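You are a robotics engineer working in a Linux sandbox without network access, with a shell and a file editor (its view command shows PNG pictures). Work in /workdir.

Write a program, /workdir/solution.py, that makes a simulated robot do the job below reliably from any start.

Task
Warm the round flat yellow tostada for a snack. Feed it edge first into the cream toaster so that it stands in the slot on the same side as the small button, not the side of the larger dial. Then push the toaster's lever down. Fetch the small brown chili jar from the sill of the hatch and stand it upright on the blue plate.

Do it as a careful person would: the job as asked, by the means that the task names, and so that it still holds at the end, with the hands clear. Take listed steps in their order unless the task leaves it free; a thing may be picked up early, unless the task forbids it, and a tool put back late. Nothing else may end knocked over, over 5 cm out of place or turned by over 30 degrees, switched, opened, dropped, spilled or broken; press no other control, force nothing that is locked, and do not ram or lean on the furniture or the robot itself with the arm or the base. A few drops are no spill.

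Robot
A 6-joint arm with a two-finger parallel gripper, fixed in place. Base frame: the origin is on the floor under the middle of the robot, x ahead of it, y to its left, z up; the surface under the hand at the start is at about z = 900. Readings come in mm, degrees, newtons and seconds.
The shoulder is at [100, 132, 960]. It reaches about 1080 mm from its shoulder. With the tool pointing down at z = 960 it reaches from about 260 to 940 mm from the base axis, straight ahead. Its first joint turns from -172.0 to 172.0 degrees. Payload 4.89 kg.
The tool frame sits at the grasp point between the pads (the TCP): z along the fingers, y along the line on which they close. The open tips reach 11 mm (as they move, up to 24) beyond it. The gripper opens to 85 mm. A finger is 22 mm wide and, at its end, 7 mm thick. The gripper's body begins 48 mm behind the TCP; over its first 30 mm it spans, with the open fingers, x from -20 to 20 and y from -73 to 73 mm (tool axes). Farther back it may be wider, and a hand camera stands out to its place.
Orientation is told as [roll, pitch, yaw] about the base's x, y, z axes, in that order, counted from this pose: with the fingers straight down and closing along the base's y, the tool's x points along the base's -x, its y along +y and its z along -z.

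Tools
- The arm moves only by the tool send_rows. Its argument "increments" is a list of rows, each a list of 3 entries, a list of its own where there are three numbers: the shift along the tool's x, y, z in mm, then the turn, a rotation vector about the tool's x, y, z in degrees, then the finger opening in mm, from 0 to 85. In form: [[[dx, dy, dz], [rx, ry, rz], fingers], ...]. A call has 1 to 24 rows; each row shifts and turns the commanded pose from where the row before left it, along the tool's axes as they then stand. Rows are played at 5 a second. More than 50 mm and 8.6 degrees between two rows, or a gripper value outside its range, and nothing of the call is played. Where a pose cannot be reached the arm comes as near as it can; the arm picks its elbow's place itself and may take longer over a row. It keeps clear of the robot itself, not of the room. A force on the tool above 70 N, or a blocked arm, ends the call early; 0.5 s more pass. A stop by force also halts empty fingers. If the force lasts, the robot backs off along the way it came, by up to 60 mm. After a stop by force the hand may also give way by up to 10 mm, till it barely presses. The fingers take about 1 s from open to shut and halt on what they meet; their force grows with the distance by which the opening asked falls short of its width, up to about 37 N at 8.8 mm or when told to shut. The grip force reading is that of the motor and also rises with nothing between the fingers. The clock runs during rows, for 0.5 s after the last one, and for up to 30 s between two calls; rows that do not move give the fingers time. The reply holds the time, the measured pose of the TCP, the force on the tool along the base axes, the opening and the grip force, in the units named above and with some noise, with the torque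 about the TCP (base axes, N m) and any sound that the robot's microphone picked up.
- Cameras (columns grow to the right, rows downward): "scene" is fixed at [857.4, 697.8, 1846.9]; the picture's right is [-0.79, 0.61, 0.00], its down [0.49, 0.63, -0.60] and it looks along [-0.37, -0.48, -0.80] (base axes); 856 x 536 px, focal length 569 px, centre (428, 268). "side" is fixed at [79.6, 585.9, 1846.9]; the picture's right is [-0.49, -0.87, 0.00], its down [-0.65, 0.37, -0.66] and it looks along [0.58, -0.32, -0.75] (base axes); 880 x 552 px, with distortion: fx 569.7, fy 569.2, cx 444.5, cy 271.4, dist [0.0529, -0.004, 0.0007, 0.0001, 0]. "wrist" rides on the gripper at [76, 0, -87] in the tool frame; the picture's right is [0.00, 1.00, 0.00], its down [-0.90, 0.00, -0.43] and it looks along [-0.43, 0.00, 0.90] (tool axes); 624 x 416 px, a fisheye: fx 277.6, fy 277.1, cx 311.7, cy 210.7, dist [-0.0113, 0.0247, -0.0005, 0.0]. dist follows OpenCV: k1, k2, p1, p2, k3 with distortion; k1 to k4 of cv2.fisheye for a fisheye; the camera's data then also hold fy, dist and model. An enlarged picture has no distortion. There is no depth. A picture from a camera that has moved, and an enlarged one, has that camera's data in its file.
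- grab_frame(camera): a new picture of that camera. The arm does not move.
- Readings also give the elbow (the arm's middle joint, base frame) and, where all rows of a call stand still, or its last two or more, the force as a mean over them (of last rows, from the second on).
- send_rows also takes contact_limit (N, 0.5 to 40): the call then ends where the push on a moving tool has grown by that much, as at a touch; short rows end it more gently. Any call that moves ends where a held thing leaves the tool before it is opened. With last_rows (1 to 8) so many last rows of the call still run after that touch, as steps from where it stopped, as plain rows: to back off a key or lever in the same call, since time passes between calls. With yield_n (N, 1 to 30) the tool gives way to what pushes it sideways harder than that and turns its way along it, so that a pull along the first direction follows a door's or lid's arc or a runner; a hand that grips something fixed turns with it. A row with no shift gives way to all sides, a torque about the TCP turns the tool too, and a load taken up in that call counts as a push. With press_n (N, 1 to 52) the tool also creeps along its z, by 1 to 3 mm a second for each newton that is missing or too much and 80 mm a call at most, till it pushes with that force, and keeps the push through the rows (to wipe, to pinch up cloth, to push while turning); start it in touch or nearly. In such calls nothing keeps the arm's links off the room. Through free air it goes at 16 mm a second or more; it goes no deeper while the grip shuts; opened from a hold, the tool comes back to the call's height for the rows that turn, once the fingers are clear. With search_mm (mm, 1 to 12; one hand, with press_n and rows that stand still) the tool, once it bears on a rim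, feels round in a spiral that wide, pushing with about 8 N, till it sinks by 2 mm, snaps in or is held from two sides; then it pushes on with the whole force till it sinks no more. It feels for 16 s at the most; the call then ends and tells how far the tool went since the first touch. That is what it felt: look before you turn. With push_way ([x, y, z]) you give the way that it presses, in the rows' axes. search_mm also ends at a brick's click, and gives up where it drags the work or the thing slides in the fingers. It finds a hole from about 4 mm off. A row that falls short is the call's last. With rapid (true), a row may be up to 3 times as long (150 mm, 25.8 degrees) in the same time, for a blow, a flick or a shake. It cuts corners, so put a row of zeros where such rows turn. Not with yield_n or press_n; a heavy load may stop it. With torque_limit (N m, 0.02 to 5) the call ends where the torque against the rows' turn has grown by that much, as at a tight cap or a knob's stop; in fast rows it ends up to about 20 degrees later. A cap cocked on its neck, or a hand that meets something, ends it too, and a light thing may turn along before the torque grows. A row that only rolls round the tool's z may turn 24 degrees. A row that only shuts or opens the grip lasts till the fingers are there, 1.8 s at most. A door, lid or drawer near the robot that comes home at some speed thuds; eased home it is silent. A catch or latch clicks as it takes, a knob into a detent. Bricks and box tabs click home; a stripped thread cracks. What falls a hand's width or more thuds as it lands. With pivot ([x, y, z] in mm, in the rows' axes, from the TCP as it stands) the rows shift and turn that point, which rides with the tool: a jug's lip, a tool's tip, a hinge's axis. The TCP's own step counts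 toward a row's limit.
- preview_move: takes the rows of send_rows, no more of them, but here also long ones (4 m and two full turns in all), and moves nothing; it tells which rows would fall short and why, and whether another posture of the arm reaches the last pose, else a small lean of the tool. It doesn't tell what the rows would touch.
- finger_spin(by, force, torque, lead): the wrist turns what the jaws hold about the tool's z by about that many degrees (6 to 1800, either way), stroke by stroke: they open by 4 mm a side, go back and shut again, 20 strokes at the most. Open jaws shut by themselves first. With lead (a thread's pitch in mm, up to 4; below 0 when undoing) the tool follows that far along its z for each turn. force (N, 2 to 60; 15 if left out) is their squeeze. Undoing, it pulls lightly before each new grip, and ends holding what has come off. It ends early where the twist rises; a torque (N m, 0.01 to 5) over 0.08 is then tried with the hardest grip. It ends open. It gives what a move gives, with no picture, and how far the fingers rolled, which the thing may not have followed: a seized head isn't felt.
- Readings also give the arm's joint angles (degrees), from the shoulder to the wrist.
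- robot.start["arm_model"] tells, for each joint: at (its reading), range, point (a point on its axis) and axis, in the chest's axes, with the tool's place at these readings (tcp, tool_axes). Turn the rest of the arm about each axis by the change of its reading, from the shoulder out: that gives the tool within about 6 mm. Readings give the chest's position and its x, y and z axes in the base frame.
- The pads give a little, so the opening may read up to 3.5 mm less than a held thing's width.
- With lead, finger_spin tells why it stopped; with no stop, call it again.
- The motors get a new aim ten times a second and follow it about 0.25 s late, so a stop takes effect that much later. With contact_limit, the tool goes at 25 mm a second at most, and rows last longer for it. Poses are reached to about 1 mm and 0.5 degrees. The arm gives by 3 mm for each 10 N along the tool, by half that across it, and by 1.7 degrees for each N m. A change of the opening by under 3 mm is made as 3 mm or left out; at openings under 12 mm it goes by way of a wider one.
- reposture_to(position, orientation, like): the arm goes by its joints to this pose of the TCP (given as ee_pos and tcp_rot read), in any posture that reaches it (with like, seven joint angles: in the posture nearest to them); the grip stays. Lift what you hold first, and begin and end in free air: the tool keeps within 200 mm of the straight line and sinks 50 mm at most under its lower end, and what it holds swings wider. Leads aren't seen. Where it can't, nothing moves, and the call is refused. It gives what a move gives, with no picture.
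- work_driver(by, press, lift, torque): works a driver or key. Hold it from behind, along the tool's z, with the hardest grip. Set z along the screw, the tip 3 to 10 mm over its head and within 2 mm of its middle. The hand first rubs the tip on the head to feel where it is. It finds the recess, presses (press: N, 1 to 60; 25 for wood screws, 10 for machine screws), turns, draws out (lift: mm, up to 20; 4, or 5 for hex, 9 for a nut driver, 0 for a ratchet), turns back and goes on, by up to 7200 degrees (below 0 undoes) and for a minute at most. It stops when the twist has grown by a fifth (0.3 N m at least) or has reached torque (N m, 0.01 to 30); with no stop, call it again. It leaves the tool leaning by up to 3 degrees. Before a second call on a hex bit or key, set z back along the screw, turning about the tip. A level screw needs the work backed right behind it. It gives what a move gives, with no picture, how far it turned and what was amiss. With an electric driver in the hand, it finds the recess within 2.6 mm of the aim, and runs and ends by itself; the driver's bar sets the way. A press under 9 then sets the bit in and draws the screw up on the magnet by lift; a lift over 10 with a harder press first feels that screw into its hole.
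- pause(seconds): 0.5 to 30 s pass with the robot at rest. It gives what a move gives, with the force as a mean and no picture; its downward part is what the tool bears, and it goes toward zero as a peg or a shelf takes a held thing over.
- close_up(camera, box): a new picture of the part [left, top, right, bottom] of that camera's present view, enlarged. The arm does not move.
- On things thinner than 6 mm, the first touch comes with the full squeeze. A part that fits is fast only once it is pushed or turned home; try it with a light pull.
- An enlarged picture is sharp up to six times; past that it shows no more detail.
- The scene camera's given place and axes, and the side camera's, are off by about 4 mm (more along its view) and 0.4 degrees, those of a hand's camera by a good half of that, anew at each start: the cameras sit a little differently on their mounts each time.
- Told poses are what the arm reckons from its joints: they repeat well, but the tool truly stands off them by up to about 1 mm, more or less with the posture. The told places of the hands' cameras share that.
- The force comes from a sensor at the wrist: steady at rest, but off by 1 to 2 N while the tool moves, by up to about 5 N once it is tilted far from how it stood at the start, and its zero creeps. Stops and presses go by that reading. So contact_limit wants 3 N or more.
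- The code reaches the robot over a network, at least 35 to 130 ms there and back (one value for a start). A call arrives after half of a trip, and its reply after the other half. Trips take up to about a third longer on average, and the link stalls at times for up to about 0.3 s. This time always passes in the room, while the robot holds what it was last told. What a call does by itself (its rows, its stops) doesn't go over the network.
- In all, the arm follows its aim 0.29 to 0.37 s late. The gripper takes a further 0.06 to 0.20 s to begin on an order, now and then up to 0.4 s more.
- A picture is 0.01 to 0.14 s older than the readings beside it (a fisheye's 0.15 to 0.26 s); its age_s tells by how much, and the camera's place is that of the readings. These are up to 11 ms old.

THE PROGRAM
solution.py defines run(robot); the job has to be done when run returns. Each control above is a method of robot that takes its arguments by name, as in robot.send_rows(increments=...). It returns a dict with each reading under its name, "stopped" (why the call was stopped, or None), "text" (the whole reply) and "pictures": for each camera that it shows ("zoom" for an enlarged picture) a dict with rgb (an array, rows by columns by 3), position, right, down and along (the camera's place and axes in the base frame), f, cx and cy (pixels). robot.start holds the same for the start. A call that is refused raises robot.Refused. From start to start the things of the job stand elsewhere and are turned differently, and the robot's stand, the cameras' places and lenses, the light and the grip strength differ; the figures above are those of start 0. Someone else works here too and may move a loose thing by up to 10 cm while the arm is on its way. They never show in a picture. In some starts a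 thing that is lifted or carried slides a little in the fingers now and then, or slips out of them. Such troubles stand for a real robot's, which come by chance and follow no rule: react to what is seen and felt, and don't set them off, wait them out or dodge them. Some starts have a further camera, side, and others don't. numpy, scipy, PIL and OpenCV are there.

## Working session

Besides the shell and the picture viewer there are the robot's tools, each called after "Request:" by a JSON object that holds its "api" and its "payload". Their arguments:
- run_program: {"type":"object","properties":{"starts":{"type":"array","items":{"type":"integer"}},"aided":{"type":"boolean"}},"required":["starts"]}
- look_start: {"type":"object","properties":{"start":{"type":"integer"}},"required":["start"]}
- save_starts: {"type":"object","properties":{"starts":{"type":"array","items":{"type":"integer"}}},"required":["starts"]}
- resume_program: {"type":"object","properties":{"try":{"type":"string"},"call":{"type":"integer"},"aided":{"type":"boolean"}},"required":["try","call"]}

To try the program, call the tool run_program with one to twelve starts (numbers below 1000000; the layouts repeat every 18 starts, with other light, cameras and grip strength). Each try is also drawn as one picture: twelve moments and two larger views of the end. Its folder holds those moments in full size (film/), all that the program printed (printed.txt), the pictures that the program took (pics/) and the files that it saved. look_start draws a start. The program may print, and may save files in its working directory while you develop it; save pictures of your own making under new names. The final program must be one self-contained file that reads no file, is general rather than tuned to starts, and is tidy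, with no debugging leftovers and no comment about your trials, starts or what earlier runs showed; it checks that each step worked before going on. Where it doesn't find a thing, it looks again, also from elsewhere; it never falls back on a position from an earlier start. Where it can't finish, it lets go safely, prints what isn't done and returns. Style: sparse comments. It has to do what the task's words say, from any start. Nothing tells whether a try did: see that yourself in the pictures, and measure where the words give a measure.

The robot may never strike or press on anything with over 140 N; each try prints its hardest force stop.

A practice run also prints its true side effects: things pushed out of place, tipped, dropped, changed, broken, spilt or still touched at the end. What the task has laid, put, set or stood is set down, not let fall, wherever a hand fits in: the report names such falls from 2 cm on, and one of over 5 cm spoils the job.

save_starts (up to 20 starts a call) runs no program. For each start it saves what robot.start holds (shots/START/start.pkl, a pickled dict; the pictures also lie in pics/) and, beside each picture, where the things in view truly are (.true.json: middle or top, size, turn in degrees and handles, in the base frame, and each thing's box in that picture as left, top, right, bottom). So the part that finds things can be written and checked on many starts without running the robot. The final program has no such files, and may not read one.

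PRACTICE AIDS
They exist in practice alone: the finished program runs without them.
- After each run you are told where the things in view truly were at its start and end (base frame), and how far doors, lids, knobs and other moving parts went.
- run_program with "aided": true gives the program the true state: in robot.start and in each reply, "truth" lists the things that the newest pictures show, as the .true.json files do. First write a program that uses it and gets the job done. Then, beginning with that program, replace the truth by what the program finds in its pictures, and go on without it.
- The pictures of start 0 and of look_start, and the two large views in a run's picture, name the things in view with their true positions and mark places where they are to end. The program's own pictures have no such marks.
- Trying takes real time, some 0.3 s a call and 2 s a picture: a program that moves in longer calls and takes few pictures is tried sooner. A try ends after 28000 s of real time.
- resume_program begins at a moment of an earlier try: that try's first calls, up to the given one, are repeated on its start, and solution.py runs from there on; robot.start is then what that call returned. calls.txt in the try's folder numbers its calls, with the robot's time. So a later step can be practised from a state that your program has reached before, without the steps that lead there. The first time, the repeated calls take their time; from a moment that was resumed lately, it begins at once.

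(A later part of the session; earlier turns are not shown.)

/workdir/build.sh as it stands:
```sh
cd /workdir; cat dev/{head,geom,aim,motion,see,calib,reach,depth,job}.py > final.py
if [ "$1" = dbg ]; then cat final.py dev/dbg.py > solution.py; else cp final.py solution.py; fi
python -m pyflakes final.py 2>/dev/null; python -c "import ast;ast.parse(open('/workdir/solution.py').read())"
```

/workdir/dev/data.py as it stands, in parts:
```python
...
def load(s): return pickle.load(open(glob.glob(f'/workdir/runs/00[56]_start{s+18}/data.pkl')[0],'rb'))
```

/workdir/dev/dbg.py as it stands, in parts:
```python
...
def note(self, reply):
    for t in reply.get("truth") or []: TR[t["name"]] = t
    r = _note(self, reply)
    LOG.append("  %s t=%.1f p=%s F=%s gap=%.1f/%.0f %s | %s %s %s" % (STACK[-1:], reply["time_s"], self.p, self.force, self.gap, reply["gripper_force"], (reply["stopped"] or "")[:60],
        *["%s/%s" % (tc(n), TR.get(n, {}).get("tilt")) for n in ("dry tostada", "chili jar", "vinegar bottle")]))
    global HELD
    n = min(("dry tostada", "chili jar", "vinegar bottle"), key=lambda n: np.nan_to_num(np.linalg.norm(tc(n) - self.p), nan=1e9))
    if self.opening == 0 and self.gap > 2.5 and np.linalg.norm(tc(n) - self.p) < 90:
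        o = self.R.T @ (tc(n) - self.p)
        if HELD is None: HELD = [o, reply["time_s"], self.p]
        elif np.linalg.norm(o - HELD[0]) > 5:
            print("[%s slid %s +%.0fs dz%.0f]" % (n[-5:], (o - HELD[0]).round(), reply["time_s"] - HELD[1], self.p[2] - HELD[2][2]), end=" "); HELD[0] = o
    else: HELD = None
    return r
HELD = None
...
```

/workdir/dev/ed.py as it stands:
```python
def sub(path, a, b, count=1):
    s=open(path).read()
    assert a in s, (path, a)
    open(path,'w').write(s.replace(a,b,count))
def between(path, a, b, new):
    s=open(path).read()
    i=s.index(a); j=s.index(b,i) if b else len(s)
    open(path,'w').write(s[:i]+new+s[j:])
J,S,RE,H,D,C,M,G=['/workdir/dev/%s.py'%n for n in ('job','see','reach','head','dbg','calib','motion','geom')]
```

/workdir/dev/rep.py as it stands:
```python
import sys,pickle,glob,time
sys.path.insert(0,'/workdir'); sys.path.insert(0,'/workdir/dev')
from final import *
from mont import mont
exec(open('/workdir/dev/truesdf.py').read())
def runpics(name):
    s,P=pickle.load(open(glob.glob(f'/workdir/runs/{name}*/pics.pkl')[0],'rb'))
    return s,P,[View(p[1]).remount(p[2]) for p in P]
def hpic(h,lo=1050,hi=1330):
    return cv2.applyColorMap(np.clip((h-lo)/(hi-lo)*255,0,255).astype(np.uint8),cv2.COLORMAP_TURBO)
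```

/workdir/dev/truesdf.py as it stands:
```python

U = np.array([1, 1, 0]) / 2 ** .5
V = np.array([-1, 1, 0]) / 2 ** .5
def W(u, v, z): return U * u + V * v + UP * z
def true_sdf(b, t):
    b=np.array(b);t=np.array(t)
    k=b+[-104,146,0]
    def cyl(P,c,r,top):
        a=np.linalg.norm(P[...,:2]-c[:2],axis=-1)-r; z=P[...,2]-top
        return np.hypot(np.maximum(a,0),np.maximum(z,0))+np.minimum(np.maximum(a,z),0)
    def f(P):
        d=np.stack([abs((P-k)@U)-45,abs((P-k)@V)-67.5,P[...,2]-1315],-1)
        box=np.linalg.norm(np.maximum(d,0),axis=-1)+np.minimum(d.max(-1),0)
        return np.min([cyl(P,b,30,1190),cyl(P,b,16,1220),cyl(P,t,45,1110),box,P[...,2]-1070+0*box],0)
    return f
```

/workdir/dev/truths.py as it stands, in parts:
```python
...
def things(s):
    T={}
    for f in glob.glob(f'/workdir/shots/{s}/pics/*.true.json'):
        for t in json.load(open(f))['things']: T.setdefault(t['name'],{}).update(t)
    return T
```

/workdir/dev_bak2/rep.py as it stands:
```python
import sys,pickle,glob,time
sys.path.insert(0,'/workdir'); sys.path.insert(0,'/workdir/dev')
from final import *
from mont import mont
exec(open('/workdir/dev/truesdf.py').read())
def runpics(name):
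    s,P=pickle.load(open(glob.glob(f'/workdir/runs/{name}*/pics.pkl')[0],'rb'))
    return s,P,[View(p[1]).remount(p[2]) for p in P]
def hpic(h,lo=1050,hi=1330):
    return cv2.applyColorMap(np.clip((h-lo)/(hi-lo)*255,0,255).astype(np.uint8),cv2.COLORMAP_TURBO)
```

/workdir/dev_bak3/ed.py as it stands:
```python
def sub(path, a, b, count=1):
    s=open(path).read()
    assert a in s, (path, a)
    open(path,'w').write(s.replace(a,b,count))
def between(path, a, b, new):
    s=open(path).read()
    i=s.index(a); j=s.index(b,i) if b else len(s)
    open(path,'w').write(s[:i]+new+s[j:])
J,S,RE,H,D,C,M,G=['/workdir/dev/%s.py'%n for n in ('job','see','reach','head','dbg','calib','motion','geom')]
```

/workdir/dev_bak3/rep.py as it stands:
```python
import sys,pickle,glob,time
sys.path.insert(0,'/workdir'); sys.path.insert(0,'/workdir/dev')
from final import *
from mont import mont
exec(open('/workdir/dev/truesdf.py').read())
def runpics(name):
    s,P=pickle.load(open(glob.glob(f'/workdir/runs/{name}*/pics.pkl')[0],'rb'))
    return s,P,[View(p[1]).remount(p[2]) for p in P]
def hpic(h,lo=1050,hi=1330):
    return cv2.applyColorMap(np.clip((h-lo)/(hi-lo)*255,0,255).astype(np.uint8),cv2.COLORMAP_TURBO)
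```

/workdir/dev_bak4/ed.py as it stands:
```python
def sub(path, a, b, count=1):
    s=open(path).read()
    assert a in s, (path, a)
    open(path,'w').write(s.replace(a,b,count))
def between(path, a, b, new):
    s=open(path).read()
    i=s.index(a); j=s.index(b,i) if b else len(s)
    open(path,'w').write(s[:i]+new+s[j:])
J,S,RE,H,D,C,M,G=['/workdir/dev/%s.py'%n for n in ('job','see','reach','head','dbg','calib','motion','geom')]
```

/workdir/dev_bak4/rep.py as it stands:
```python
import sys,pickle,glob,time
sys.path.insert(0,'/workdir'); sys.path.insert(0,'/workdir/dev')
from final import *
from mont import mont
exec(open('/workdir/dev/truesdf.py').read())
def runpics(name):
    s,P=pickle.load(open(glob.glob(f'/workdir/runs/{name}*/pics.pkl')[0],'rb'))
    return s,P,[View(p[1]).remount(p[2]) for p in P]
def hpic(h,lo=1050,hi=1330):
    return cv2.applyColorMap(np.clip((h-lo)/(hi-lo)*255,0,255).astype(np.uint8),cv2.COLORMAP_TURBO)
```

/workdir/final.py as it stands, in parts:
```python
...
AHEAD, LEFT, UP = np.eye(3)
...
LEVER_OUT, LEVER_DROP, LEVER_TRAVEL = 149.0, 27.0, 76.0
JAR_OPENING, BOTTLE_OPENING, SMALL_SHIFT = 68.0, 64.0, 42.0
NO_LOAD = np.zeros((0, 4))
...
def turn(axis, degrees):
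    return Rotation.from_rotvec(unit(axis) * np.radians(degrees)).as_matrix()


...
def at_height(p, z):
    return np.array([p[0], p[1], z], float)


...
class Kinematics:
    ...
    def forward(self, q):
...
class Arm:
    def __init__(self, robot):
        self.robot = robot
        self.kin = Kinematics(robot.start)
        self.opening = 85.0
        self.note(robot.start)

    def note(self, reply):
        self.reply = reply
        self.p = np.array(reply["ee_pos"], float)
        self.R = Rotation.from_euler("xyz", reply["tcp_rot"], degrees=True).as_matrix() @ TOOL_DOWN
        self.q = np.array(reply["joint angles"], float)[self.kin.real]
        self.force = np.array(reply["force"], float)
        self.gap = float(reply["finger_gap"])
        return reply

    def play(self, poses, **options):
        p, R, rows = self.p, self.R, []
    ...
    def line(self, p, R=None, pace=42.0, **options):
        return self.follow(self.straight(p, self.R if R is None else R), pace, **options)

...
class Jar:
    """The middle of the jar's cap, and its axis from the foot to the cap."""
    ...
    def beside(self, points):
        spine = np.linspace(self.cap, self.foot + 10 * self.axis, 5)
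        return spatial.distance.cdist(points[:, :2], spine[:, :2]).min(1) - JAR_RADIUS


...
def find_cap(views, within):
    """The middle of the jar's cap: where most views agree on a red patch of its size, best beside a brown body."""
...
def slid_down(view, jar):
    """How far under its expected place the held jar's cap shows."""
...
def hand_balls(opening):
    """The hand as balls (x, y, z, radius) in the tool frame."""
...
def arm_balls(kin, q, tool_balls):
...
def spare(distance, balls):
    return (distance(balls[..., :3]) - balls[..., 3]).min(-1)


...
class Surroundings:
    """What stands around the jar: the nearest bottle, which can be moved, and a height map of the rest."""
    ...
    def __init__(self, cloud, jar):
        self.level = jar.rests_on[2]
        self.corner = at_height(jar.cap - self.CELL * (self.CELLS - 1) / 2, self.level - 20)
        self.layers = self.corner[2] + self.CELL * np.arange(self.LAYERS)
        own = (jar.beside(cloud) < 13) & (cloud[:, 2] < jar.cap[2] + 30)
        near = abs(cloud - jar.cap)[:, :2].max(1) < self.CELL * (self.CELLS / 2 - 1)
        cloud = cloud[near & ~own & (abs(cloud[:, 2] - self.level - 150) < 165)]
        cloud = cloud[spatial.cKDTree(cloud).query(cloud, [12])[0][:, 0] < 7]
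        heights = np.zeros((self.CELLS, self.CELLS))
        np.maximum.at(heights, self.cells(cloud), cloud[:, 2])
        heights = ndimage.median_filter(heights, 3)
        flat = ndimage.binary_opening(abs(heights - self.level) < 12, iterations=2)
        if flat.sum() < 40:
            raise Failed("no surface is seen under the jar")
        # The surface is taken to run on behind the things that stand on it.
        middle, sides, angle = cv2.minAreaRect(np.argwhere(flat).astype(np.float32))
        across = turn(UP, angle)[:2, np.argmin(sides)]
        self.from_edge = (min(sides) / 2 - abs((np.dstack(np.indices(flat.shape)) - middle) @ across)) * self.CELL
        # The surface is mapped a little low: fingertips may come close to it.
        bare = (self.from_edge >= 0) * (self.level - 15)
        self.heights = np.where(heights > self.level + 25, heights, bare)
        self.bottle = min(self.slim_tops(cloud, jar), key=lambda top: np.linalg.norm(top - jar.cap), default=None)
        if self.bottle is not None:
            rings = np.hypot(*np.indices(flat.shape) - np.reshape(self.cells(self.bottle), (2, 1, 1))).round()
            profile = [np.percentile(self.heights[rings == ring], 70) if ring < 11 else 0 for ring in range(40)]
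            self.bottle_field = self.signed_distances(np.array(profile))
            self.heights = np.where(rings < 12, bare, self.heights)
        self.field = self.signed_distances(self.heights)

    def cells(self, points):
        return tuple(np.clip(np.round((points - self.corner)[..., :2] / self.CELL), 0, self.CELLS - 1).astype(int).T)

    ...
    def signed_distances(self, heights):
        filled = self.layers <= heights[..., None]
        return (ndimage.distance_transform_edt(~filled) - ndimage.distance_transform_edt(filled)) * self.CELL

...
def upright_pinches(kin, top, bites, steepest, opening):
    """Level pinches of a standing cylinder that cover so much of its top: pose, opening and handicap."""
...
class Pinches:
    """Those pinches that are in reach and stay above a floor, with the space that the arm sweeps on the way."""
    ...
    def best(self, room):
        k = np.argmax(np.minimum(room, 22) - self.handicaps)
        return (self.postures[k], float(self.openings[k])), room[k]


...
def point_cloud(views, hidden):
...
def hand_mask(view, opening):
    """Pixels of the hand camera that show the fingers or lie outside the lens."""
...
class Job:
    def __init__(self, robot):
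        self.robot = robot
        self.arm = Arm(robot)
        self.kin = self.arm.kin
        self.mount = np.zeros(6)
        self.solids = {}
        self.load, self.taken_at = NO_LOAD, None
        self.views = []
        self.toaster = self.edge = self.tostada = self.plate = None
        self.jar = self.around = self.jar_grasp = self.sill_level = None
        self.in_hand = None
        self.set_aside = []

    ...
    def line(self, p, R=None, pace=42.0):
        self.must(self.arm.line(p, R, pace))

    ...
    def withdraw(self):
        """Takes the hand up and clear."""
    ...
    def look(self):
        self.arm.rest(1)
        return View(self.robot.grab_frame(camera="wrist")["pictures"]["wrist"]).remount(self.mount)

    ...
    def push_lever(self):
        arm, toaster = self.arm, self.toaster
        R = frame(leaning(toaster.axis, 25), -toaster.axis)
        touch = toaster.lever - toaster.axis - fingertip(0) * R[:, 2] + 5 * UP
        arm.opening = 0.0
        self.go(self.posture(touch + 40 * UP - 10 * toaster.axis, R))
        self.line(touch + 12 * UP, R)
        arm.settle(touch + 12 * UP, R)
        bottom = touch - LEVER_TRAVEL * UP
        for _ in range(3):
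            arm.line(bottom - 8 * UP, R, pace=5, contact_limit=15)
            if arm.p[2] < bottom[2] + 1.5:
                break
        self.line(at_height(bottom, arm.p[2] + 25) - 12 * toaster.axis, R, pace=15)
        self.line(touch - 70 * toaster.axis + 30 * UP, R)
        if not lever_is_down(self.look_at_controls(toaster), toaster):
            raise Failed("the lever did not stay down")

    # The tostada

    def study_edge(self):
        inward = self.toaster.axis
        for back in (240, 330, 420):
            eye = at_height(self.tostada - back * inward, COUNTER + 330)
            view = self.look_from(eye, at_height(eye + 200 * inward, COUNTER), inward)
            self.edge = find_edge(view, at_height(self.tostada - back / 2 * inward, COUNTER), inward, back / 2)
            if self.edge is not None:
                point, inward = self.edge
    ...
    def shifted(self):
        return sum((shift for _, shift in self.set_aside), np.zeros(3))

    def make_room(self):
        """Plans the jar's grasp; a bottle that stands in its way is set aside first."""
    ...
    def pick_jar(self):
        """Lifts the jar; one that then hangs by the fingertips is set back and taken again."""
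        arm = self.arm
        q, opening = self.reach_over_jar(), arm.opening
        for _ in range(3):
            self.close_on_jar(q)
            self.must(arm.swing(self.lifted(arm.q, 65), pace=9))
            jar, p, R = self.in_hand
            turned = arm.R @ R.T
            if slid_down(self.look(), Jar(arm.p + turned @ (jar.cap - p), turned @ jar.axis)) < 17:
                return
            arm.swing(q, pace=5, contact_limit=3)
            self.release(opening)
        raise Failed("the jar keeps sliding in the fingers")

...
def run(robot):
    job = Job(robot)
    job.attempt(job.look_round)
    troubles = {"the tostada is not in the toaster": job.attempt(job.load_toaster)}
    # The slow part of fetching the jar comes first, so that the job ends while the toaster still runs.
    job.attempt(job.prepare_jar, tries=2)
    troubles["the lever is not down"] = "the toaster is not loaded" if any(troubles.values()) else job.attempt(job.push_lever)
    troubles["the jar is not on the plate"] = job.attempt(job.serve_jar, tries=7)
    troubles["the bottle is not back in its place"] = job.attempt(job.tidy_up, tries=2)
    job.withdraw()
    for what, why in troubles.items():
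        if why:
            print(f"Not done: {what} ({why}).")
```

View /tmp/a.png

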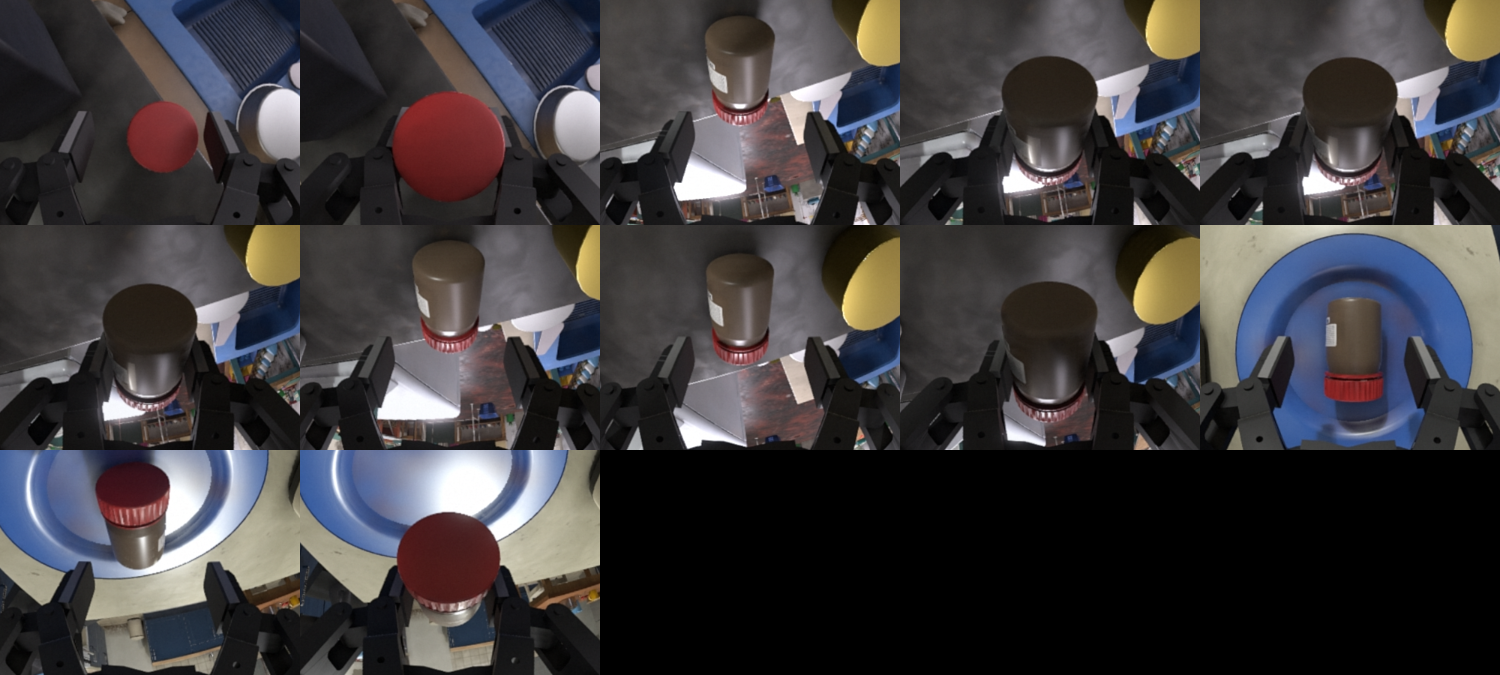

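```bash
cd /workdir && cat > /tmp/e3.py <<'E'
exec(open('/workdir/dev/ed.py').read())
sub(J,"            if slid_down(self.look(), Jar(arm.p + turned @ (jar.cap - p), turned @ jar.axis)) < 17:","            if not jar.upright or slid_down(self.look(), Jar(arm.p + turned @ (jar.cap - p), turned @ UP)) < 17:")
sub(M,"        self.opening = 85.0\n","        self.opening = 85.0\n        self.heard = \"\"\n")
sub(M,"        self.gap = float(reply[\"finger_gap\"])\n","        self.gap = float(reply[\"finger_gap\"])\n        self.time = reply[\"time_s\"]\n        self.heard += str(reply.get(\"heard\") or \"\")\n")
sub(J,"        self.line(at_height(bottom, arm.p[2] + 25) - 12","        self.pushed_at, arm.heard = arm.time, \"\"\n        self.line(at_height(bottom, arm.p[2] + 25) - 12")
sub(J,"        self.in_hand = None\n","        self.in_hand = self.pushed_at = None\n")
sub(J,'''    # The tostada
''','''    def let_toaster_finish(self):
        """A toaster that is about to pop is seen through, so that nothing is left about to move."""
        arm = self.arm
        while self.pushed_at and TOASTING[0] < arm.time - self.pushed_at < TOASTING[1] and "pop" not in arm.heard:
            arm.note(self.robot.pause(seconds=3))
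        if "pop" in arm.heard:
            arm.note(self.robot.pause(seconds=3))

    # The tostada
''')
sub(H,"JAR_OPENING, BOTTLE","TOASTING = (77.0, 150.0)\nJAR_OPENING, BOTTLE")
sub(J,"    job.withdraw()\n    for what","    job.withdraw()\n    job.let_toaster_finish()\n    for what")
sub(D,'(reply["stopped"] or "")[:60],','str(reply.get("heard") or "") + (reply["stopped"] or "")[:60],')
sub(D,'    global HELD\n','    if "pop" in str(reply.get("heard")): print("POP@%.0f" % reply["time_s"], end="; ")\n    global HELD\n')
E
python3 /tmp/e3.py; bash build.sh dbg; cat dev/mc.py; cat > /tmp/t7.py <<'E'
exec(open('/workdir/dev/rep.py').read())
class R_: 
    def __init__(s,st): s.start=st
s,P,W=runpics('025_start79')
ii=[i for i,p in enumerate(P) if p[0][-1:]==['survey']][-5:]; views=[W[i] for i in ii]
cap=find_cap(views,lambda p:np.linalg.norm(p-[530,817,1136])<200)
cloud=point_cloud(views,hand_mask(views[0],JAR_OPENING))
pickle.dump((s,cloud,cap),open('/tmp/l7.pkl','wb'))
j=Job(R_(s)); j.jar=Jar(cap); j.around=a=Surroundings(cloud,j.jar)
def cl(q,shift): print('shift',shift.round(),'uv',(shift@U).round(),(shift@V).round(),'q',q.round(),j.kin.forward(q)[1][:,2].round(2))
j.carry_low=cl
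print((a.bottle-cap)@U,(a.bottle-cap)@V)
j.make_room()
print(spare(a.distance, arm_balls(j.kin, j.jar_grasp[0], hand_balls(j.jar_grasp[1]))))
im=hpic(a.heights); 
for p,c in ((cap,(255,255,255)),(a.bottle,(0,255,0)),(a.bottle-j.shifted(),(0,0,255))): cv2.circle(im,tuple(int(x) for x in a.cells(p))[::-1],7,c,1)
cv2.imwrite('/tmp/a.png',cv2.resize(im[40:160,40:160],None,fx=4,fy=4,interpolation=cv2.INTER_NEAREST))
E
python3 /tmp/t7.py
```

```text
exec(open('/workdir/dev/rep.py').read())
import collections
out=pickle.load(open('/tmp/clouds.pkl','rb'))
class R_: 
    def __init__(s,st): s.start=st
rng=np.random.default_rng(int(sys.argv[1])); N=int(sys.argv[2]); mode=sys.argv[3]; res=collections.Counter()
for k,(s,cloud,cap,tr) in out.items():
    h=np.array(tr['toaster lever']['handles'][0],float); b=np.array(tr['vinegar bottle']['centre'],float); tin=h+418*U+510*V
    blk=np.array(tr['black wooden block']['centre'],float)
    def free(P):
        d=np.stack([abs((P-blk)@U)-45,abs((P-blk)@V)-67.5],-1)
        return min(np.linalg.norm((P-b)[:,:2],axis=1).min()-30,np.linalg.norm((P-tin)[:,:2],axis=1).min()-45,np.linalg.norm(np.maximum(d,0),axis=1).min())
    base=cloud[~((Jar(cap).beside(cloud)<13)&(cloud[:,2]<cap[2]+30))]
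    line=[]
    for n in range(N):
        while 1:
            ax=turn(UP,rng.uniform(0,360))@AHEAD
            if mode=='lie': jar=Jar(at_height(cap+rng.uniform(20,60)*ax+rng.normal(0,25)*np.cross(UP,ax)+29*ax,1093),ax); P=np.linspace(jar.foot+8*ax,jar.cap,5)
            else: jar=Jar(cap+rng.uniform(20,100)*ax); P=jar.cap[None]
            if free(P)>23 and 292<(jar.middle-h)@U<495: break
        j=Job(R_(s)); j.jar=jar; j.around=a=Surroundings(base,jar); j.carry_low=lambda q,sh:None
        try:
            j.make_room(); room=spare(a.distance,arm_balls(j.kin,j.jar_grasp[0],hand_balls(j.jar_grasp[1]))); r='ok' if room>2 else 'tight'
        except Failed as e: r=str(e)[:14]; room=np.nan
        res[r]+=1; res['moves%d'%len(j.set_aside)]+=1
        if r!='ok': line.append('%s(%.0f,%.0f,%.0f°)m%d r%.0f'%(r[:8],(jar.middle-h)@U,(jar.middle-h)@V,np.degrees(np.arctan2(ax@V,ax@U)),len(j.set_aside),room))
    if line: print(k%18,'b(%.0f,%.0f)'%((b-h)@U,(b-h)@V),*line)
print(res)
-31.472099913632 -67.46911258501433
shift [ -0. -70.   0.] uv -49.0 -49.0 q [ 47.  46.  26. 102.  85.  -9.] [ 0.28  0.42 -0.87]
shift [ 49. -49.   0.] uv -0.0 -70.0 q [ 44.  42.  28.  90.  87. -10.] [ 0.2   0.28 -0.94]
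5.7086748082619705
```

View /tmp/a.png

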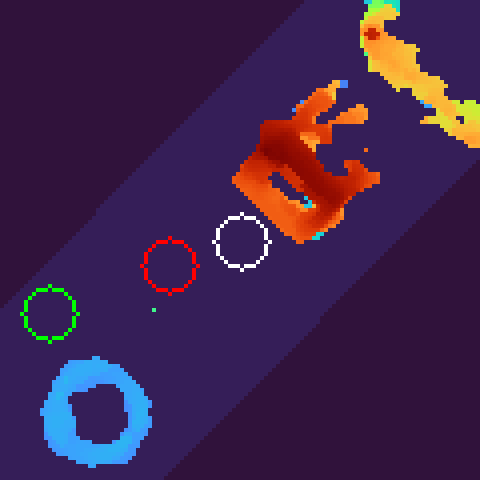

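```bash
cd /workdir && cat > /tmp/t8.py <<'E'
exec(open('/workdir/dev/rep.py').read())
import final
class R_: 
    def __init__(s,st): s.start=st
s,cloud,cap=pickle.load(open('/tmp/l7.pkl','rb'))
j=Job(R_(s)); j.jar=jar=Jar(cap); j.around=a=Surroundings(cloud,j.jar)
pin=Pinches(j.kin,upright_pinches(j.kin, jar.top, (34, 42), 70, JAR_OPENING),46,a.level+16)
rest=spare(a.to_rest,pin.balls); print('no bottle',pin.best(rest)[1])
free = ndimage.distance_transform_edt(a.heights <= a.level) * a.CELL
for L in (70,100,120,140):
  for b in range(255,331,15):
    sh=L*turn(UP,b)@AHEAD; way=np.linspace(a.bottle,a.bottle+sh,15)
    g=np.minimum(free[a.cells(way)],jar.beside(way)); borne=a.from_edge[a.cells(way)]
    print(L,b,'gain %.1f'%pin.best(np.minimum(rest,spare(a.to_bottle,pin.balls-[*sh,0])))[1],'gap %.0f/%.0f'%(g.min(),g[0]),'borne %.0f'%borne[-1])
E
python3 /tmp/t8.py
```

```text
no bottle 4.81477767538596
70 255 gain -5.8 gap 46/47 borne 28
70 270 gain -6.1 gap 44/47 borne 42
70 285 gain -1.9 gap 38/47 borne 53
70 300 gain 0.3 gap 29/47 borne 73
70 315 gain 0.1 gap 20/47 borne 90
70 330 gain 0.1 gap 8/47 borne 107
100 255 gain 2.6 gap 47/47 borne 3
100 270 gain 2.6 gap 44/47 borne 19
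100 285 gain 2.6 gap 38/47 borne 39
100 300 gain 2.6 gap 31/47 borne 62
100 315 gain 2.6 gap 20/47 borne 90
100 330 gain 2.6 gap 8/47 borne 117
120 255 gain 1.0 gap 47/47 borne -15
120 270 gain 2.6 gap 44/47 borne 5
120 285 gain 4.8 gap 37/47 borne 30
120 300 gain 4.8 gap 30/47 borne 59
120 315 gain 4.8 gap 11/47 borne 90
120 330 gain 4.8 gap 0/47 borne 115
140 255 gain 1.0 gap 47/47 borne -32
140 270 gain 1.0 gap 44/47 borne -9
140 285 gain 2.6 gap 38/47 borne 19
140 300 gain 4.8 gap 29/47 borne 53
140 315 gain 4.8 gap 0/47 borne 89
140 330 gain 4.8 gap 0/47 borne 109
```

```bash
cd /workdir && cat > /tmp/e4.py <<'E'
exec(open('/workdir/dev/ed.py').read())
sub(RE,"        self.heights = np.where(heights > self.level + 25, heights, bare)\n","""        things, _ = ndimage.label(heights > self.level + 25, np.ones((3, 3)))
        self.heights = np.where((things > 0) & (np.bincount(things.ravel())[things] > 4), heights, bare)
""")
E
python3 /tmp/e4.py; bash build.sh dbg; python3 /tmp/t7.py; cat > /tmp/t9.py <<'E'
exec(open('/workdir/dev/rep.py').read())
out=pickle.load(open('/tmp/clouds.pkl','rb'))
class R_: 
    def __init__(s,st): s.start=st
for k,(s,cloud,cap,tr) in out.items():
    j=Job(R_(s)); j.jar=Jar(cap); j.around=a=Surroundings(cloud,j.jar); j.carry_low=lambda q,sh:None
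    t=time.process_time(); j.make_room(); t=time.process_time()-t
    print(k%18,'room %.0f'%spare(a.distance, arm_balls(j.kin, j.jar_grasp[0], hand_balls(j.jar_grasp[1]))),[(round(sh@U),round(sh@V)) for _,sh in j.set_aside],'%.1fs'%t,end=' | ')
E
python3 /tmp/t9.py
```

```text
-31.472099913632 -67.46911258501433
shift [ -0. -70.   0.] uv -49.0 -49.0 q [ 47.  46.  26. 102.  85.  -9.] [ 0.28  0.42 -0.87]
shift [ 49. -49.   0.] uv -0.0 -70.0 q [ 44.  42.  28.  90.  87. -10.] [ 0.2   0.28 -0.94]
5.7086748082619705
9 room 13 [(-38, 0)] 1.3s | 10 room 21 [] 0.5s | 11 room 22 [(-33, 19)] 1.0s | 12 room 14 [(-37, -10)] 0.8s | 13 room 19 [(-37, -10)] 0.8s | 14 room 11 [] 1.1s | 15 room 17 [(-10, -37)] 3.1s | 16 room 19 [(-37, -10)] 0.9s | 17 room 23 [] 0.7s | 0 room 38 [] 1.1s | 1 room 23 [] 0.7s | 2 room 12 [] 0.8s | 3 room 29 [] 0.5s | 4 room 17 [] 0.7s | 5 room 11 [] 0.5s | 6 room 20 [] 0.7s | 7 room 3 [(35, -61)] 2.0s | 8 room 31 [] 1.0s | 
```

```bash
cd /workdir && cat > /tmp/e5.py <<'E'
exec(open('/workdir/dev/ed.py').read())
sub(RE,"""        things, _ = ndimage.label(heights > self.level + 25, np.ones((3, 3)))
        self.heights = np.where((things > 0) & (np.bincount(things.ravel())[things] > 4), heights, bare)
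""","        self.heights = np.where(heights > self.level + 25, heights, bare)\n")
sub(RE,"""        self.field = self.signed_distances(self.heights)
""","""        things, _ = ndimage.label(self.heights > self.level, np.ones((3, 3)))
        specks = np.bincount(things.ravel())[things] < 7
        self.heights = np.where(specks, bare, self.heights)
        self.field = self.signed_distances(self.heights)
""")
E
python3 /tmp/e5.py; bash build.sh dbg; python3 /tmp/t7.py; python3 /tmp/t9.py; python3 dev/mc.py 1 5 lie | tail -1
```

```text
-31.472099913632 -67.46911258501433
shift [ 68. -18.   0.] uv 35.0 -61.0 q [ 46.  41.  38. 114.  84.  -8.] [ 0.32  0.48 -0.82]
3.013078935190306
9 room 13 [(-38, 0)] 1.3s | 10 room 21 [] 0.5s | 11 room 22 [(-33, 19)] 1.0s | 12 room 14 [(-37, -10)] 1.1s | 13 room 19 [(-37, -10)] 0.8s | 14 room 22 [] 1.0s | 15 room 17 [(-10, -37)] 3.5s | 16 room 19 [(-37, -10)] 0.8s | 17 room 23 [] 0.7s | 0 room 38 [] 1.0s | 1 room 23 [] 0.7s | 2 room 12 [] 0.8s | 3 room 29 [] 0.5s | 4 room 17 [] 0.7s | 5 room 11 [] 0.5s | 6 room 20 [] 0.7s | 7 room 3 [(35, -61)] 2.2s | 8 room 31 [] 1.0s | Counter({'ok': 70, 'moves1': 47, 'moves0': 41, 'there is no ro': 13, 'tight': 7, 'moves2': 2})
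```

Request:
{"api": "run_program", "payload": {"starts": [87,88,89,90,91,92,93,94,95,96,97,98]}}

```text
start 87: the program ran to its end; ended at 234 s after 125 calls; force stops 0; side effects: none; picture: runs/030_start87/film.png
truly, at the start (base frame, mm): dry tostada middle [713.0, -179.0, 902.0], turned 31.0 degrees; toaster lever middle [849.0, 29.0, 1026.0], slid to -0.0 (shut 0.0, open 76.0); chili jar middle [502.0, 684.0, 1107.0], turned 47.0 degrees; lunch plate middle [590.0, 155.0, 912.0], turned 40.0 degrees
truly, at the end (base frame, mm): dry tostada middle [854.0, 70.0, 1001.0], turned 56.0 degrees; toaster lever middle [849.0, 29.0, 951.0], slid to 75.4 (shut 0.0, open 76.0); chili jar middle [590.0, 151.0, 942.0], turned 67.0 degrees; lunch plate middle [590.0, 155.0, 912.0], turned 40.0 degrees
truly, parts that move: toaster lever slides from 0 (shut) to 76 (open) mm: -0 at the start, -0 to 75.5 on the way, 75.4 at the end; toaster cancel button slides from 0 (shut) to 2 (open) mm: -0 at the start, -0 to -0 on the way, -0 at the end; toaster browning dial turns from 0 (shut) to 250 (open) degrees: 100 at the start, 100 to 100 on the way, 100 at the end; top school drawer slides from 0 (shut) to 400 (open) mm: 0 at the start, 0 to 0 on the way, 0 at the end; top baking drawer slides from 0 (shut) to 400 (open) mm: 0 at the start, 0 to 0 on the way, 0 at the end
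move_bottle@168 ; make_room@168 room 14; push_lever@187 ; sd 4/nan pick_jar@205 ; carry_off@211 ; place_jar@230 ;

start 88: the program ran to its end; ended at 233 s after 132 calls; force stops 0; side effects: none; picture: runs/030_start88/film.png
truly, at the start (base frame, mm): dry tostada middle [715.0, -131.0, 902.0], turned 140.0 degrees; toaster lever middle [885.0, 64.0, 1026.0], slid to -0.0 (shut 0.0, open 76.0); chili jar middle [692.0, 760.0, 1107.0], turned -107.0 degrees; lunch plate middle [637.0, 262.0, 912.0], turned -50.0 degrees
truly, at the end (base frame, mm): dry tostada middle [881.0, 111.0, 1001.0], turned -132.0 degrees; toaster lever middle [885.0, 64.0, 951.0], slid to 75.4 (shut 0.0, open 76.0); chili jar middle [636.0, 260.0, 942.0], turned -104.0 degrees; lunch plate middle [637.0, 262.0, 912.0], turned -50.0 degrees
truly, parts that move: toaster lever slides from 0 (shut) to 76 (open) mm: -0 at the start, -0 to 76 on the way, 75.4 at the end; toaster browning dial turns from 0 (shut) to 250 (open) degrees: 100 at the start, 100 to 100 on the way, 100 at the end; toaster cancel button slides from 0 (shut) to 2 (open) mm: -0 at the start, -0 to -0 on the way, -0 at the end; top school drawer slides from 0 (shut) to 400 (open) mm: 0 at the start, 0 to 0 on the way, 0 at the end; top baking drawer slides from 0 (shut) to 400 (open) mm: 0 at the start, 0 to 0 on the way, 0 at the end
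move_bottle@165 ; make_room@165 room 19; push_lever@183 ; sd 0/nan pick_jar@204 ; carry_off@208 ; place_jar@226 ;

start 89: the program ran to its end; ended at 199 s after 116 calls; force stops 0; side effects: none; picture: runs/030_start89/film.png
truly, at the start (base frame, mm): dry tostada middle [660.0, -187.0, 902.0], turned -7.0 degrees; toaster lever middle [849.0, 29.0, 1026.0], slid to -0.0 (shut 0.0, open 76.0); chili jar middle [626.0, 670.0, 1107.0], turned 47.0 degrees; lunch plate middle [621.0, 187.0, 912.0], turned -95.0 degrees
truly, at the end (base frame, mm): dry tostada middle [852.0, 71.0, 1000.0], turned 43.0 degrees; toaster lever middle [849.0, 29.0, 951.0], slid to 75.5 (shut 0.0, open 76.0); chili jar middle [622.0, 185.0, 942.0], turned 67.0 degrees; lunch plate middle [621.0, 187.0, 912.0], turned -95.0 degrees; plastic cup middle [873.0, 357.0, 1140.0], turned 135.0 degrees; art brush middle [992.0, 217.0, 1208.0], turned 135.0 degrees; art brush middle [977.0, 274.0, 1208.0], turned 134.0 degrees; toaster cancel button middle [753.0, -25.0, 938.0], slid to -0.0 (shut 0.0, open 2.0); toaster middle [871.0, 51.0, 995.0], turned -45.0 degrees
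truly, parts that move: toaster lever slides from 0 (shut) to 76 (open) mm: -0 at the start, -0 to 76 on the way, 75.5 at the end; toaster browning dial turns from 0 (shut) to 250 (open) degrees: 100 at the start, 100 to 100 on the way, 100 at the end; toaster cancel button slides from 0 (shut) to 2 (open) mm: -0 at the start, -0 to -0 on the way, -0 at the end; top school drawer slides from 0 (shut) to 400 (open) mm: 0 at the start, 0 to 0 on the way, 0 at the end; top baking drawer slides from 0 (shut) to 400 (open) mm: 0 at the start, 0 to 0 on the way, 0 at the end
make_room@127 room 23; push_lever@155 ; sd 2/nan pick_jar@172 ; carry_off@177 ; place_jar@194 ;

start 90: the program ran to its end; ended at 217 s after 123 calls; force stops 0; side effects: none; picture: runs/030_start90/film.png
truly, at the start (base frame, mm): dry tostada middle [665.0, -40.0, 902.0], turned 40.0 degrees; toaster lever middle [849.0, 29.0, 1026.0], slid to -0.0 (shut 0.0, open 76.0); chili jar middle [547.0, 640.0, 1107.0], turned -81.0 degrees; lunch plate middle [572.0, 182.0, 912.0], turned 149.0 degrees
truly, at the end (base frame, mm): dry tostada middle [844.0, 65.0, 1001.0], turned 33.0 degrees; toaster lever middle [849.0, 29.0, 951.0], slid to 75.4 (shut 0.0, open 76.0); chili jar middle [572.0, 177.0, 942.0], turned -51.0 degrees; lunch plate middle [572.0, 182.0, 912.0], turned 149.0 degrees
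truly, parts that move: toaster lever slides from 0 (shut) to 76 (open) mm: -0 at the start, -0 to 76 on the way, 75.4 at the end; toaster cancel button slides from 0 (shut) to 2 (open) mm: -0 at the start, -0 to -0 on the way, -0 at the end; toaster browning dial turns from 0 (shut) to 250 (open) degrees: 100 at the start, 100 to 100 on the way, 100 at the end; top baking drawer slides from 0 (shut) to 400 (open) mm: 0 at the start, 0 to 0 on the way, 0 at the end; top school drawer slides from 0 (shut) to 400 (open) mm: 0 at the start, 0 to 0 on the way, 0 at the end
make_room@143 room 25; push_lever@172 ; sd 4/nan pick_jar@190 ; carry_off@194 ; place_jar@213 ;

start 91: the program ran to its end; ended at 251 s after 134 calls; force stops 0; side effects: none; picture: runs/030_start91/film.png
truly, at the start (base frame, mm): dry tostada middle [450.0, -71.0, 902.0], turned -134.0 degrees; toaster lever middle [849.0, -42.0, 1026.0], slid to -0.0 (shut 0.0, open 76.0); chili jar middle [677.0, 636.0, 1107.0], turned -28.0 degrees; lunch plate middle [622.0, 103.0, 912.0], turned 54.0 degrees; toaster cancel button middle [753.0, -95.0, 938.0], slid to -0.0 (shut 0.0, open 2.0)
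truly, at the end (base frame, mm): dry tostada middle [848.0, 6.0, 1071.0], turned -164.0 degrees; toaster lever middle [849.0, -42.0, 1026.0], slid to -0.0 (shut 0.0, open 76.0); chili jar middle [622.0, 104.0, 942.0], turned -6.0 degrees; lunch plate middle [622.0, 103.0, 912.0], turned 54.0 degrees; plastic cup middle [873.0, 286.0, 1140.0], turned 135.0 degrees; art brush middle [977.0, 203.0, 1208.0], turned 134.0 degrees; art brush middle [992.0, 146.0, 1208.0], turned 135.0 degrees; toaster cancel button middle [753.0, -95.0, 938.0], slid to -0.0 (shut 0.0, open 2.0)
truly, parts that move: toaster lever slides from 0 (shut) to 76 (open) mm: -0 at the start, -0 to 76 on the way, -0 at the end; toaster cancel button slides from 0 (shut) to 2 (open) mm: -0 at the start, -0 to -0 on the way, -0 at the end; toaster browning dial turns from 0 (shut) to 250 (open) degrees: 100 at the start, 100 to 100 on the way, 100 at the end; top baking drawer slides from 0 (shut) to 400 (open) mm: 0 at the start, 0 to 0 on the way, 0 at the end; top school drawer slides from 0 (shut) to 400 (open) mm: 0 at the start, 0 to 0 on the way, 0 at the end
make_room@120 room 25; push_lever@150 ; move_bottle@189 ; make_room@189 room 27; sd 2/nan pick_jar@206 ; carry_off@211 ; place_jar@229 ; POP@247;

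start 92: the program ran to its end; ended at 206 s after 122 calls; force stops 0; side effects: none; picture: runs/030_start92/film.png
truly, at the start (base frame, mm): dry tostada middle [709.0, -93.0, 902.0], turned 58.0 degrees; toaster lever middle [885.0, 64.0, 1026.0], slid to -0.0 (shut 0.0, open 76.0); chili jar middle [598.0, 663.0, 1107.0], turned 140.0 degrees; lunch plate middle [692.0, 223.0, 912.0], turned -72.0 degrees; toaster cancel button middle [789.0, 11.0, 938.0], slid to -0.0 (shut 0.0, open 2.0)
truly, at the end (base frame, mm): dry tostada middle [874.0, 104.0, 1001.0], turned 32.0 degrees; toaster lever middle [885.0, 64.0, 951.0], slid to 75.4 (shut 0.0, open 76.0); chili jar middle [692.0, 224.0, 942.0], turned 89.0 degrees; lunch plate middle [692.0, 223.0, 912.0], turned -72.0 degrees
truly, parts that move: toaster lever slides from 0 (shut) to 76 (open) mm: -0 at the start, -0 to 76 on the way, 75.4 at the end; toaster cancel button slides from 0 (shut) to 2 (open) mm: -0 at the start, -0 to -0 on the way, -0 at the end; toaster browning dial turns from 0 (shut) to 250 (open) degrees: 100 at the start, 100 to 100 on the way, 100 at the end; top school drawer slides from 0 (shut) to 400 (open) mm: 0 at the start, 0 to 0 on the way, 0 at the end; top baking drawer slides from 0 (shut) to 400 (open) mm: 0 at the start, 0 to 0 on the way, 0 at the end
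make_room@132 room 14; push_lever@160 ; sd 0/nan pick_jar@177 ; carry_off@182 ; place_jar@199 ;

start 93: the program ran to its end; ended at 205 s after 119 calls; force stops 0; side effects: none; picture: runs/030_start93/film.png
truly, at the start (base frame, mm): dry tostada middle [682.0, -276.0, 902.0], turned -127.0 degrees; toaster lever middle [849.0, 29.0, 1026.0], slid to -0.0 (shut 0.0, open 76.0); chili jar middle [560.0, 802.0, 1107.0], turned 32.0 degrees; lunch plate middle [617.0, 201.0, 912.0], turned -51.0 degrees
truly, at the end (base frame, mm): dry tostada middle [843.0, 74.0, 1002.0], turned -145.0 degrees; toaster lever middle [849.0, 29.0, 951.0], slid to 75.4 (shut 0.0, open 76.0); chili jar middle [619.0, 197.0, 942.0], turned 32.0 degrees; lunch plate middle [617.0, 201.0, 912.0], turned -51.0 degrees
truly, parts that move: toaster lever slides from 0 (shut) to 76 (open) mm: -0 at the start, -0 to 76 on the way, 75.4 at the end; toaster browning dial turns from 0 (shut) to 250 (open) degrees: 100 at the start, 100 to 100 on the way, 100 at the end; toaster cancel button slides from 0 (shut) to 2 (open) mm: -0 at the start, -0 to -0 on the way, -0 at the end; top school drawer slides from 0 (shut) to 400 (open) mm: 0 at the start, 0 to 0 on the way, 0 at the end; top baking drawer slides from 0 (shut) to 400 (open) mm: 0 at the start, 0 to 0 on the way, 0 at the end
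make_room@121 room 27; push_lever@155 ; sd 4/nan pick_jar@174 ; carry_off@179 ; place_jar@198 ;

start 94: the program ran to its end; ended at 256 s after 135 calls; force stops 0; side effects: none; picture: runs/030_start94/film.png
truly, at the start (base frame, mm): dry tostada middle [581.0, -214.0, 902.0], turned -153.0 degrees; toaster lever middle [849.0, -42.0, 1026.0], slid to -0.0 (shut 0.0, open 76.0); chili jar middle [648.0, 631.0, 1107.0], turned 105.0 degrees; lunch plate middle [556.0, 114.0, 912.0], turned -61.0 degrees
truly, at the end (base frame, mm): dry tostada middle [845.0, 13.0, 991.0], turned -135.0 degrees; toaster lever middle [849.0, -42.0, 1026.0], slid to -0.0 (shut 0.0, open 76.0); chili jar middle [557.0, 112.0, 942.0], turned 97.0 degrees; lunch plate middle [556.0, 114.0, 912.0], turned -61.0 degrees
truly, parts that move: toaster lever slides from 0 (shut) to 76 (open) mm: -0 at the start, -0 to 76 on the way, -0 at the end; toaster cancel button slides from 0 (shut) to 2 (open) mm: -0 at the start, -0 to -0 on the way, -0 at the end; toaster browning dial turns from 0 (shut) to 250 (open) degrees: 100 at the start, 100 to 100 on the way, 100 at the end; top school drawer slides from 0 (shut) to 400 (open) mm: 0 at the start, 0 to 0 on the way, 0 at the end; top baking drawer slides from 0 (shut) to 400 (open) mm: 0 at the start, 0 to 0 on the way, 0 at the end
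make_room@123 room 16; push_lever@152 ; !pick_jar@169 stopped in row 10: the held thing left the tool; the com; make_room@178 room 10; make_room@196 room 8; sd 2/nan pick_jar@214 ; carry_off@219 ; place_jar@237 ; POP@252;

start 95: the program ran to its end; ended at 216 s after 128 calls; force stops 0; side effects: none; picture: runs/030_start95/film.png
truly, at the start (base frame, mm): dry tostada middle [678.0, -193.0, 902.0], turned -172.0 degrees; toaster lever middle [849.0, 29.0, 1026.0], slid to -0.0 (shut 0.0, open 76.0); chili jar middle [676.0, 730.0, 1107.0], turned -131.0 degrees; lunch plate middle [605.0, 205.0, 912.0], turned -8.0 degrees
truly, at the end (base frame, mm): dry tostada middle [847.0, 80.0, 991.0], turned -132.0 degrees; toaster lever middle [849.0, 29.0, 951.0], slid to 75.4 (shut 0.0, open 76.0); chili jar middle [603.0, 200.0, 942.0], turned -123.0 degrees; lunch plate middle [605.0, 205.0, 912.0], turned -8.0 degrees
truly, parts that move: toaster lever slides from 0 (shut) to 76 (open) mm: -0 at the start, -0 to 76 on the way, 75.4 at the end; toaster cancel button slides from 0 (shut) to 2 (open) mm: -0 at the start, -0 to -0 on the way, -0 at the end; toaster browning dial turns from 0 (shut) to 250 (open) degrees: 100 at the start, 100 to 100 on the way, 100 at the end; top school drawer slides from 0 (shut) to 400 (open) mm: 0 at the start, 0 to 0 on the way, 0 at the end; top baking drawer slides from 0 (shut) to 400 (open) mm: 0 at the start, 0 to 0 on the way, 0 at the end
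make_room@123 room 11; push_lever@152 ; make_room@170 room 14; sd 4/nan pick_jar@187 ; carry_off@192 ; place_jar@209 ;

start 96: the program ran to its end; ended at 268 s after 145 calls; force stops 0; side effects: none; picture: runs/030_start96/film.png
truly, at the start (base frame, mm): dry tostada middle [715.0, -185.0, 902.0], turned 56.0 degrees; left toaster slot top [851.0, 0.0, 1020.0], turned 45.0 degrees; toaster lever middle [849.0, -42.0, 1026.0], slid to -0.0 (shut 0.0, open 76.0); chili jar middle [674.0, 636.0, 1107.0], turned -2.0 degrees; lunch plate middle [559.0, 59.0, 912.0], turned -124.0 degrees
truly, at the end (base frame, mm): dry tostada middle [850.0, -10.0, 1070.0], turned 81.0 degrees; left toaster slot top [851.0, 0.0, 1020.0], turned 45.0 degrees; toaster lever middle [849.0, -42.0, 1026.0], slid to -0.0 (shut 0.0, open 76.0); chili jar middle [559.0, 58.0, 942.0], turned -42.0 degrees; lunch plate middle [559.0, 59.0, 912.0], turned -124.0 degrees
truly, parts that move: toaster lever slides from 0 (shut) to 76 (open) mm: -0 at the start, -0 to 76 on the way, -0 at the end; toaster cancel button slides from 0 (shut) to 2 (open) mm: -0 at the start, -0 to -0 on the way, -0 at the end; toaster browning dial turns from 0 (shut) to 250 (open) degrees: 100 at the start, 100 to 100 on the way, 100 at the end; top school drawer slides from 0 (shut) to 400 (open) mm: 0 at the start, 0 to 0 on the way, 0 at the end; top baking drawer slides from 0 (shut) to 400 (open) mm: 0 at the start, 0 to 0 on the way, 0 at the end
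make_room@134 room 19; push_lever@167 ; move_bottle@212 ; make_room@212 room 22; sd 16/nan pick_jar@228 ; carry_off@232 ; place_jar@249 ; POP@265;

start 97: the program ran to its end; ended at 236 s after 137 calls; force stops 0; side effects: none; picture: runs/030_start97/film.png
truly, at the start (base frame, mm): dry tostada middle [622.0, -16.0, 902.0], turned -32.0 degrees; toaster lever middle [849.0, 100.0, 1026.0], slid to -0.0 (shut 0.0, open 76.0); chili jar middle [530.0, 817.0, 1107.0], turned 129.0 degrees; lunch plate middle [599.0, 286.0, 912.0], turned -25.0 degrees
truly, at the end (base frame, mm): dry tostada middle [849.0, 133.0, 1001.0], turned 40.0 degrees; toaster lever middle [849.0, 100.0, 951.0], slid to 75.5 (shut 0.0, open 76.0); chili jar middle [601.0, 284.0, 942.0], turned 138.0 degrees; lunch plate middle [599.0, 286.0, 912.0], turned -25.0 degrees; vinegar bottle middle [554.0, 745.0, 1145.0], turned -46.0 degrees; black wooden block middle [451.0, 893.0, 1197.0], turned 135.0 degrees; yellow tin middle [700.0, 672.0, 1090.0], turned 135.0 degrees
truly, parts that move: toaster lever slides from 0 (shut) to 76 (open) mm: -0 at the start, -0 to 76 on the way, 75.5 at the end; toaster browning dial turns from 0 (shut) to 250 (open) degrees: 100 at the start, 100 to 100 on the way, 100 at the end; toaster cancel button slides from 0 (shut) to 2 (open) mm: -0 at the start, -0 to -0 on the way, -0 at the end; top baking drawer slides from 0 (shut) to 400 (open) mm: 0 at the start, 0 to 0 on the way, 0 at the end; top school drawer slides from 0 (shut) to 400 (open) mm: 0 at the start, 0 to 0 on the way, 0 at the end
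move_bottle@153 ; move_bottle@153 ; make_room@153 room 3; push_lever@174 ; sd 2/nan pick_jar@192 ; carry_off@197 ; place_jar@215 ;

start 98: the program ran to its end; ended at 207 s after 124 calls; force stops 0; side effects: none; picture: runs/030_start98/film.png
truly, at the start (base frame, mm): dry tostada middle [750.0, -151.0, 902.0], turned 75.0 degrees; toaster lever middle [849.0, 29.0, 1026.0], slid to -0.0 (shut 0.0, open 76.0); chili jar middle [654.0, 508.0, 1107.0], turned 42.0 degrees; lunch plate middle [520.0, 163.0, 912.0], turned 125.0 degrees
truly, at the end (base frame, mm): dry tostada middle [841.0, 68.0, 1001.0], turned 4.0 degrees; toaster lever middle [849.0, 29.0, 951.0], slid to 75.4 (shut 0.0, open 76.0); chili jar middle [520.0, 161.0, 942.0], turned 42.0 degrees; lunch plate middle [520.0, 163.0, 912.0], turned 125.0 degrees
truly, parts that move: toaster lever slides from 0 (shut) to 76 (open) mm: -0 at the start, -0 to 76 on the way, 75.4 at the end; toaster cancel button slides from 0 (shut) to 2 (open) mm: -0 at the start, -0 to -0 on the way, -0 at the end; toaster browning dial turns from 0 (shut) to 250 (open) degrees: 100 at the start, 100 to 100 on the way, 100 at the end; top school drawer slides from 0 (shut) to 400 (open) mm: 0 at the start, 0 to 0 on the way, 0 at the end; top baking drawer slides from 0 (shut) to 400 (open) mm: 0 at the start, 0 to 0 on the way, 0 at the end
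make_room@136 room 21; push_lever@166 ; sd 2/nan pick_jar@182 ; carry_off@185 ; place_jar@202 ;
```

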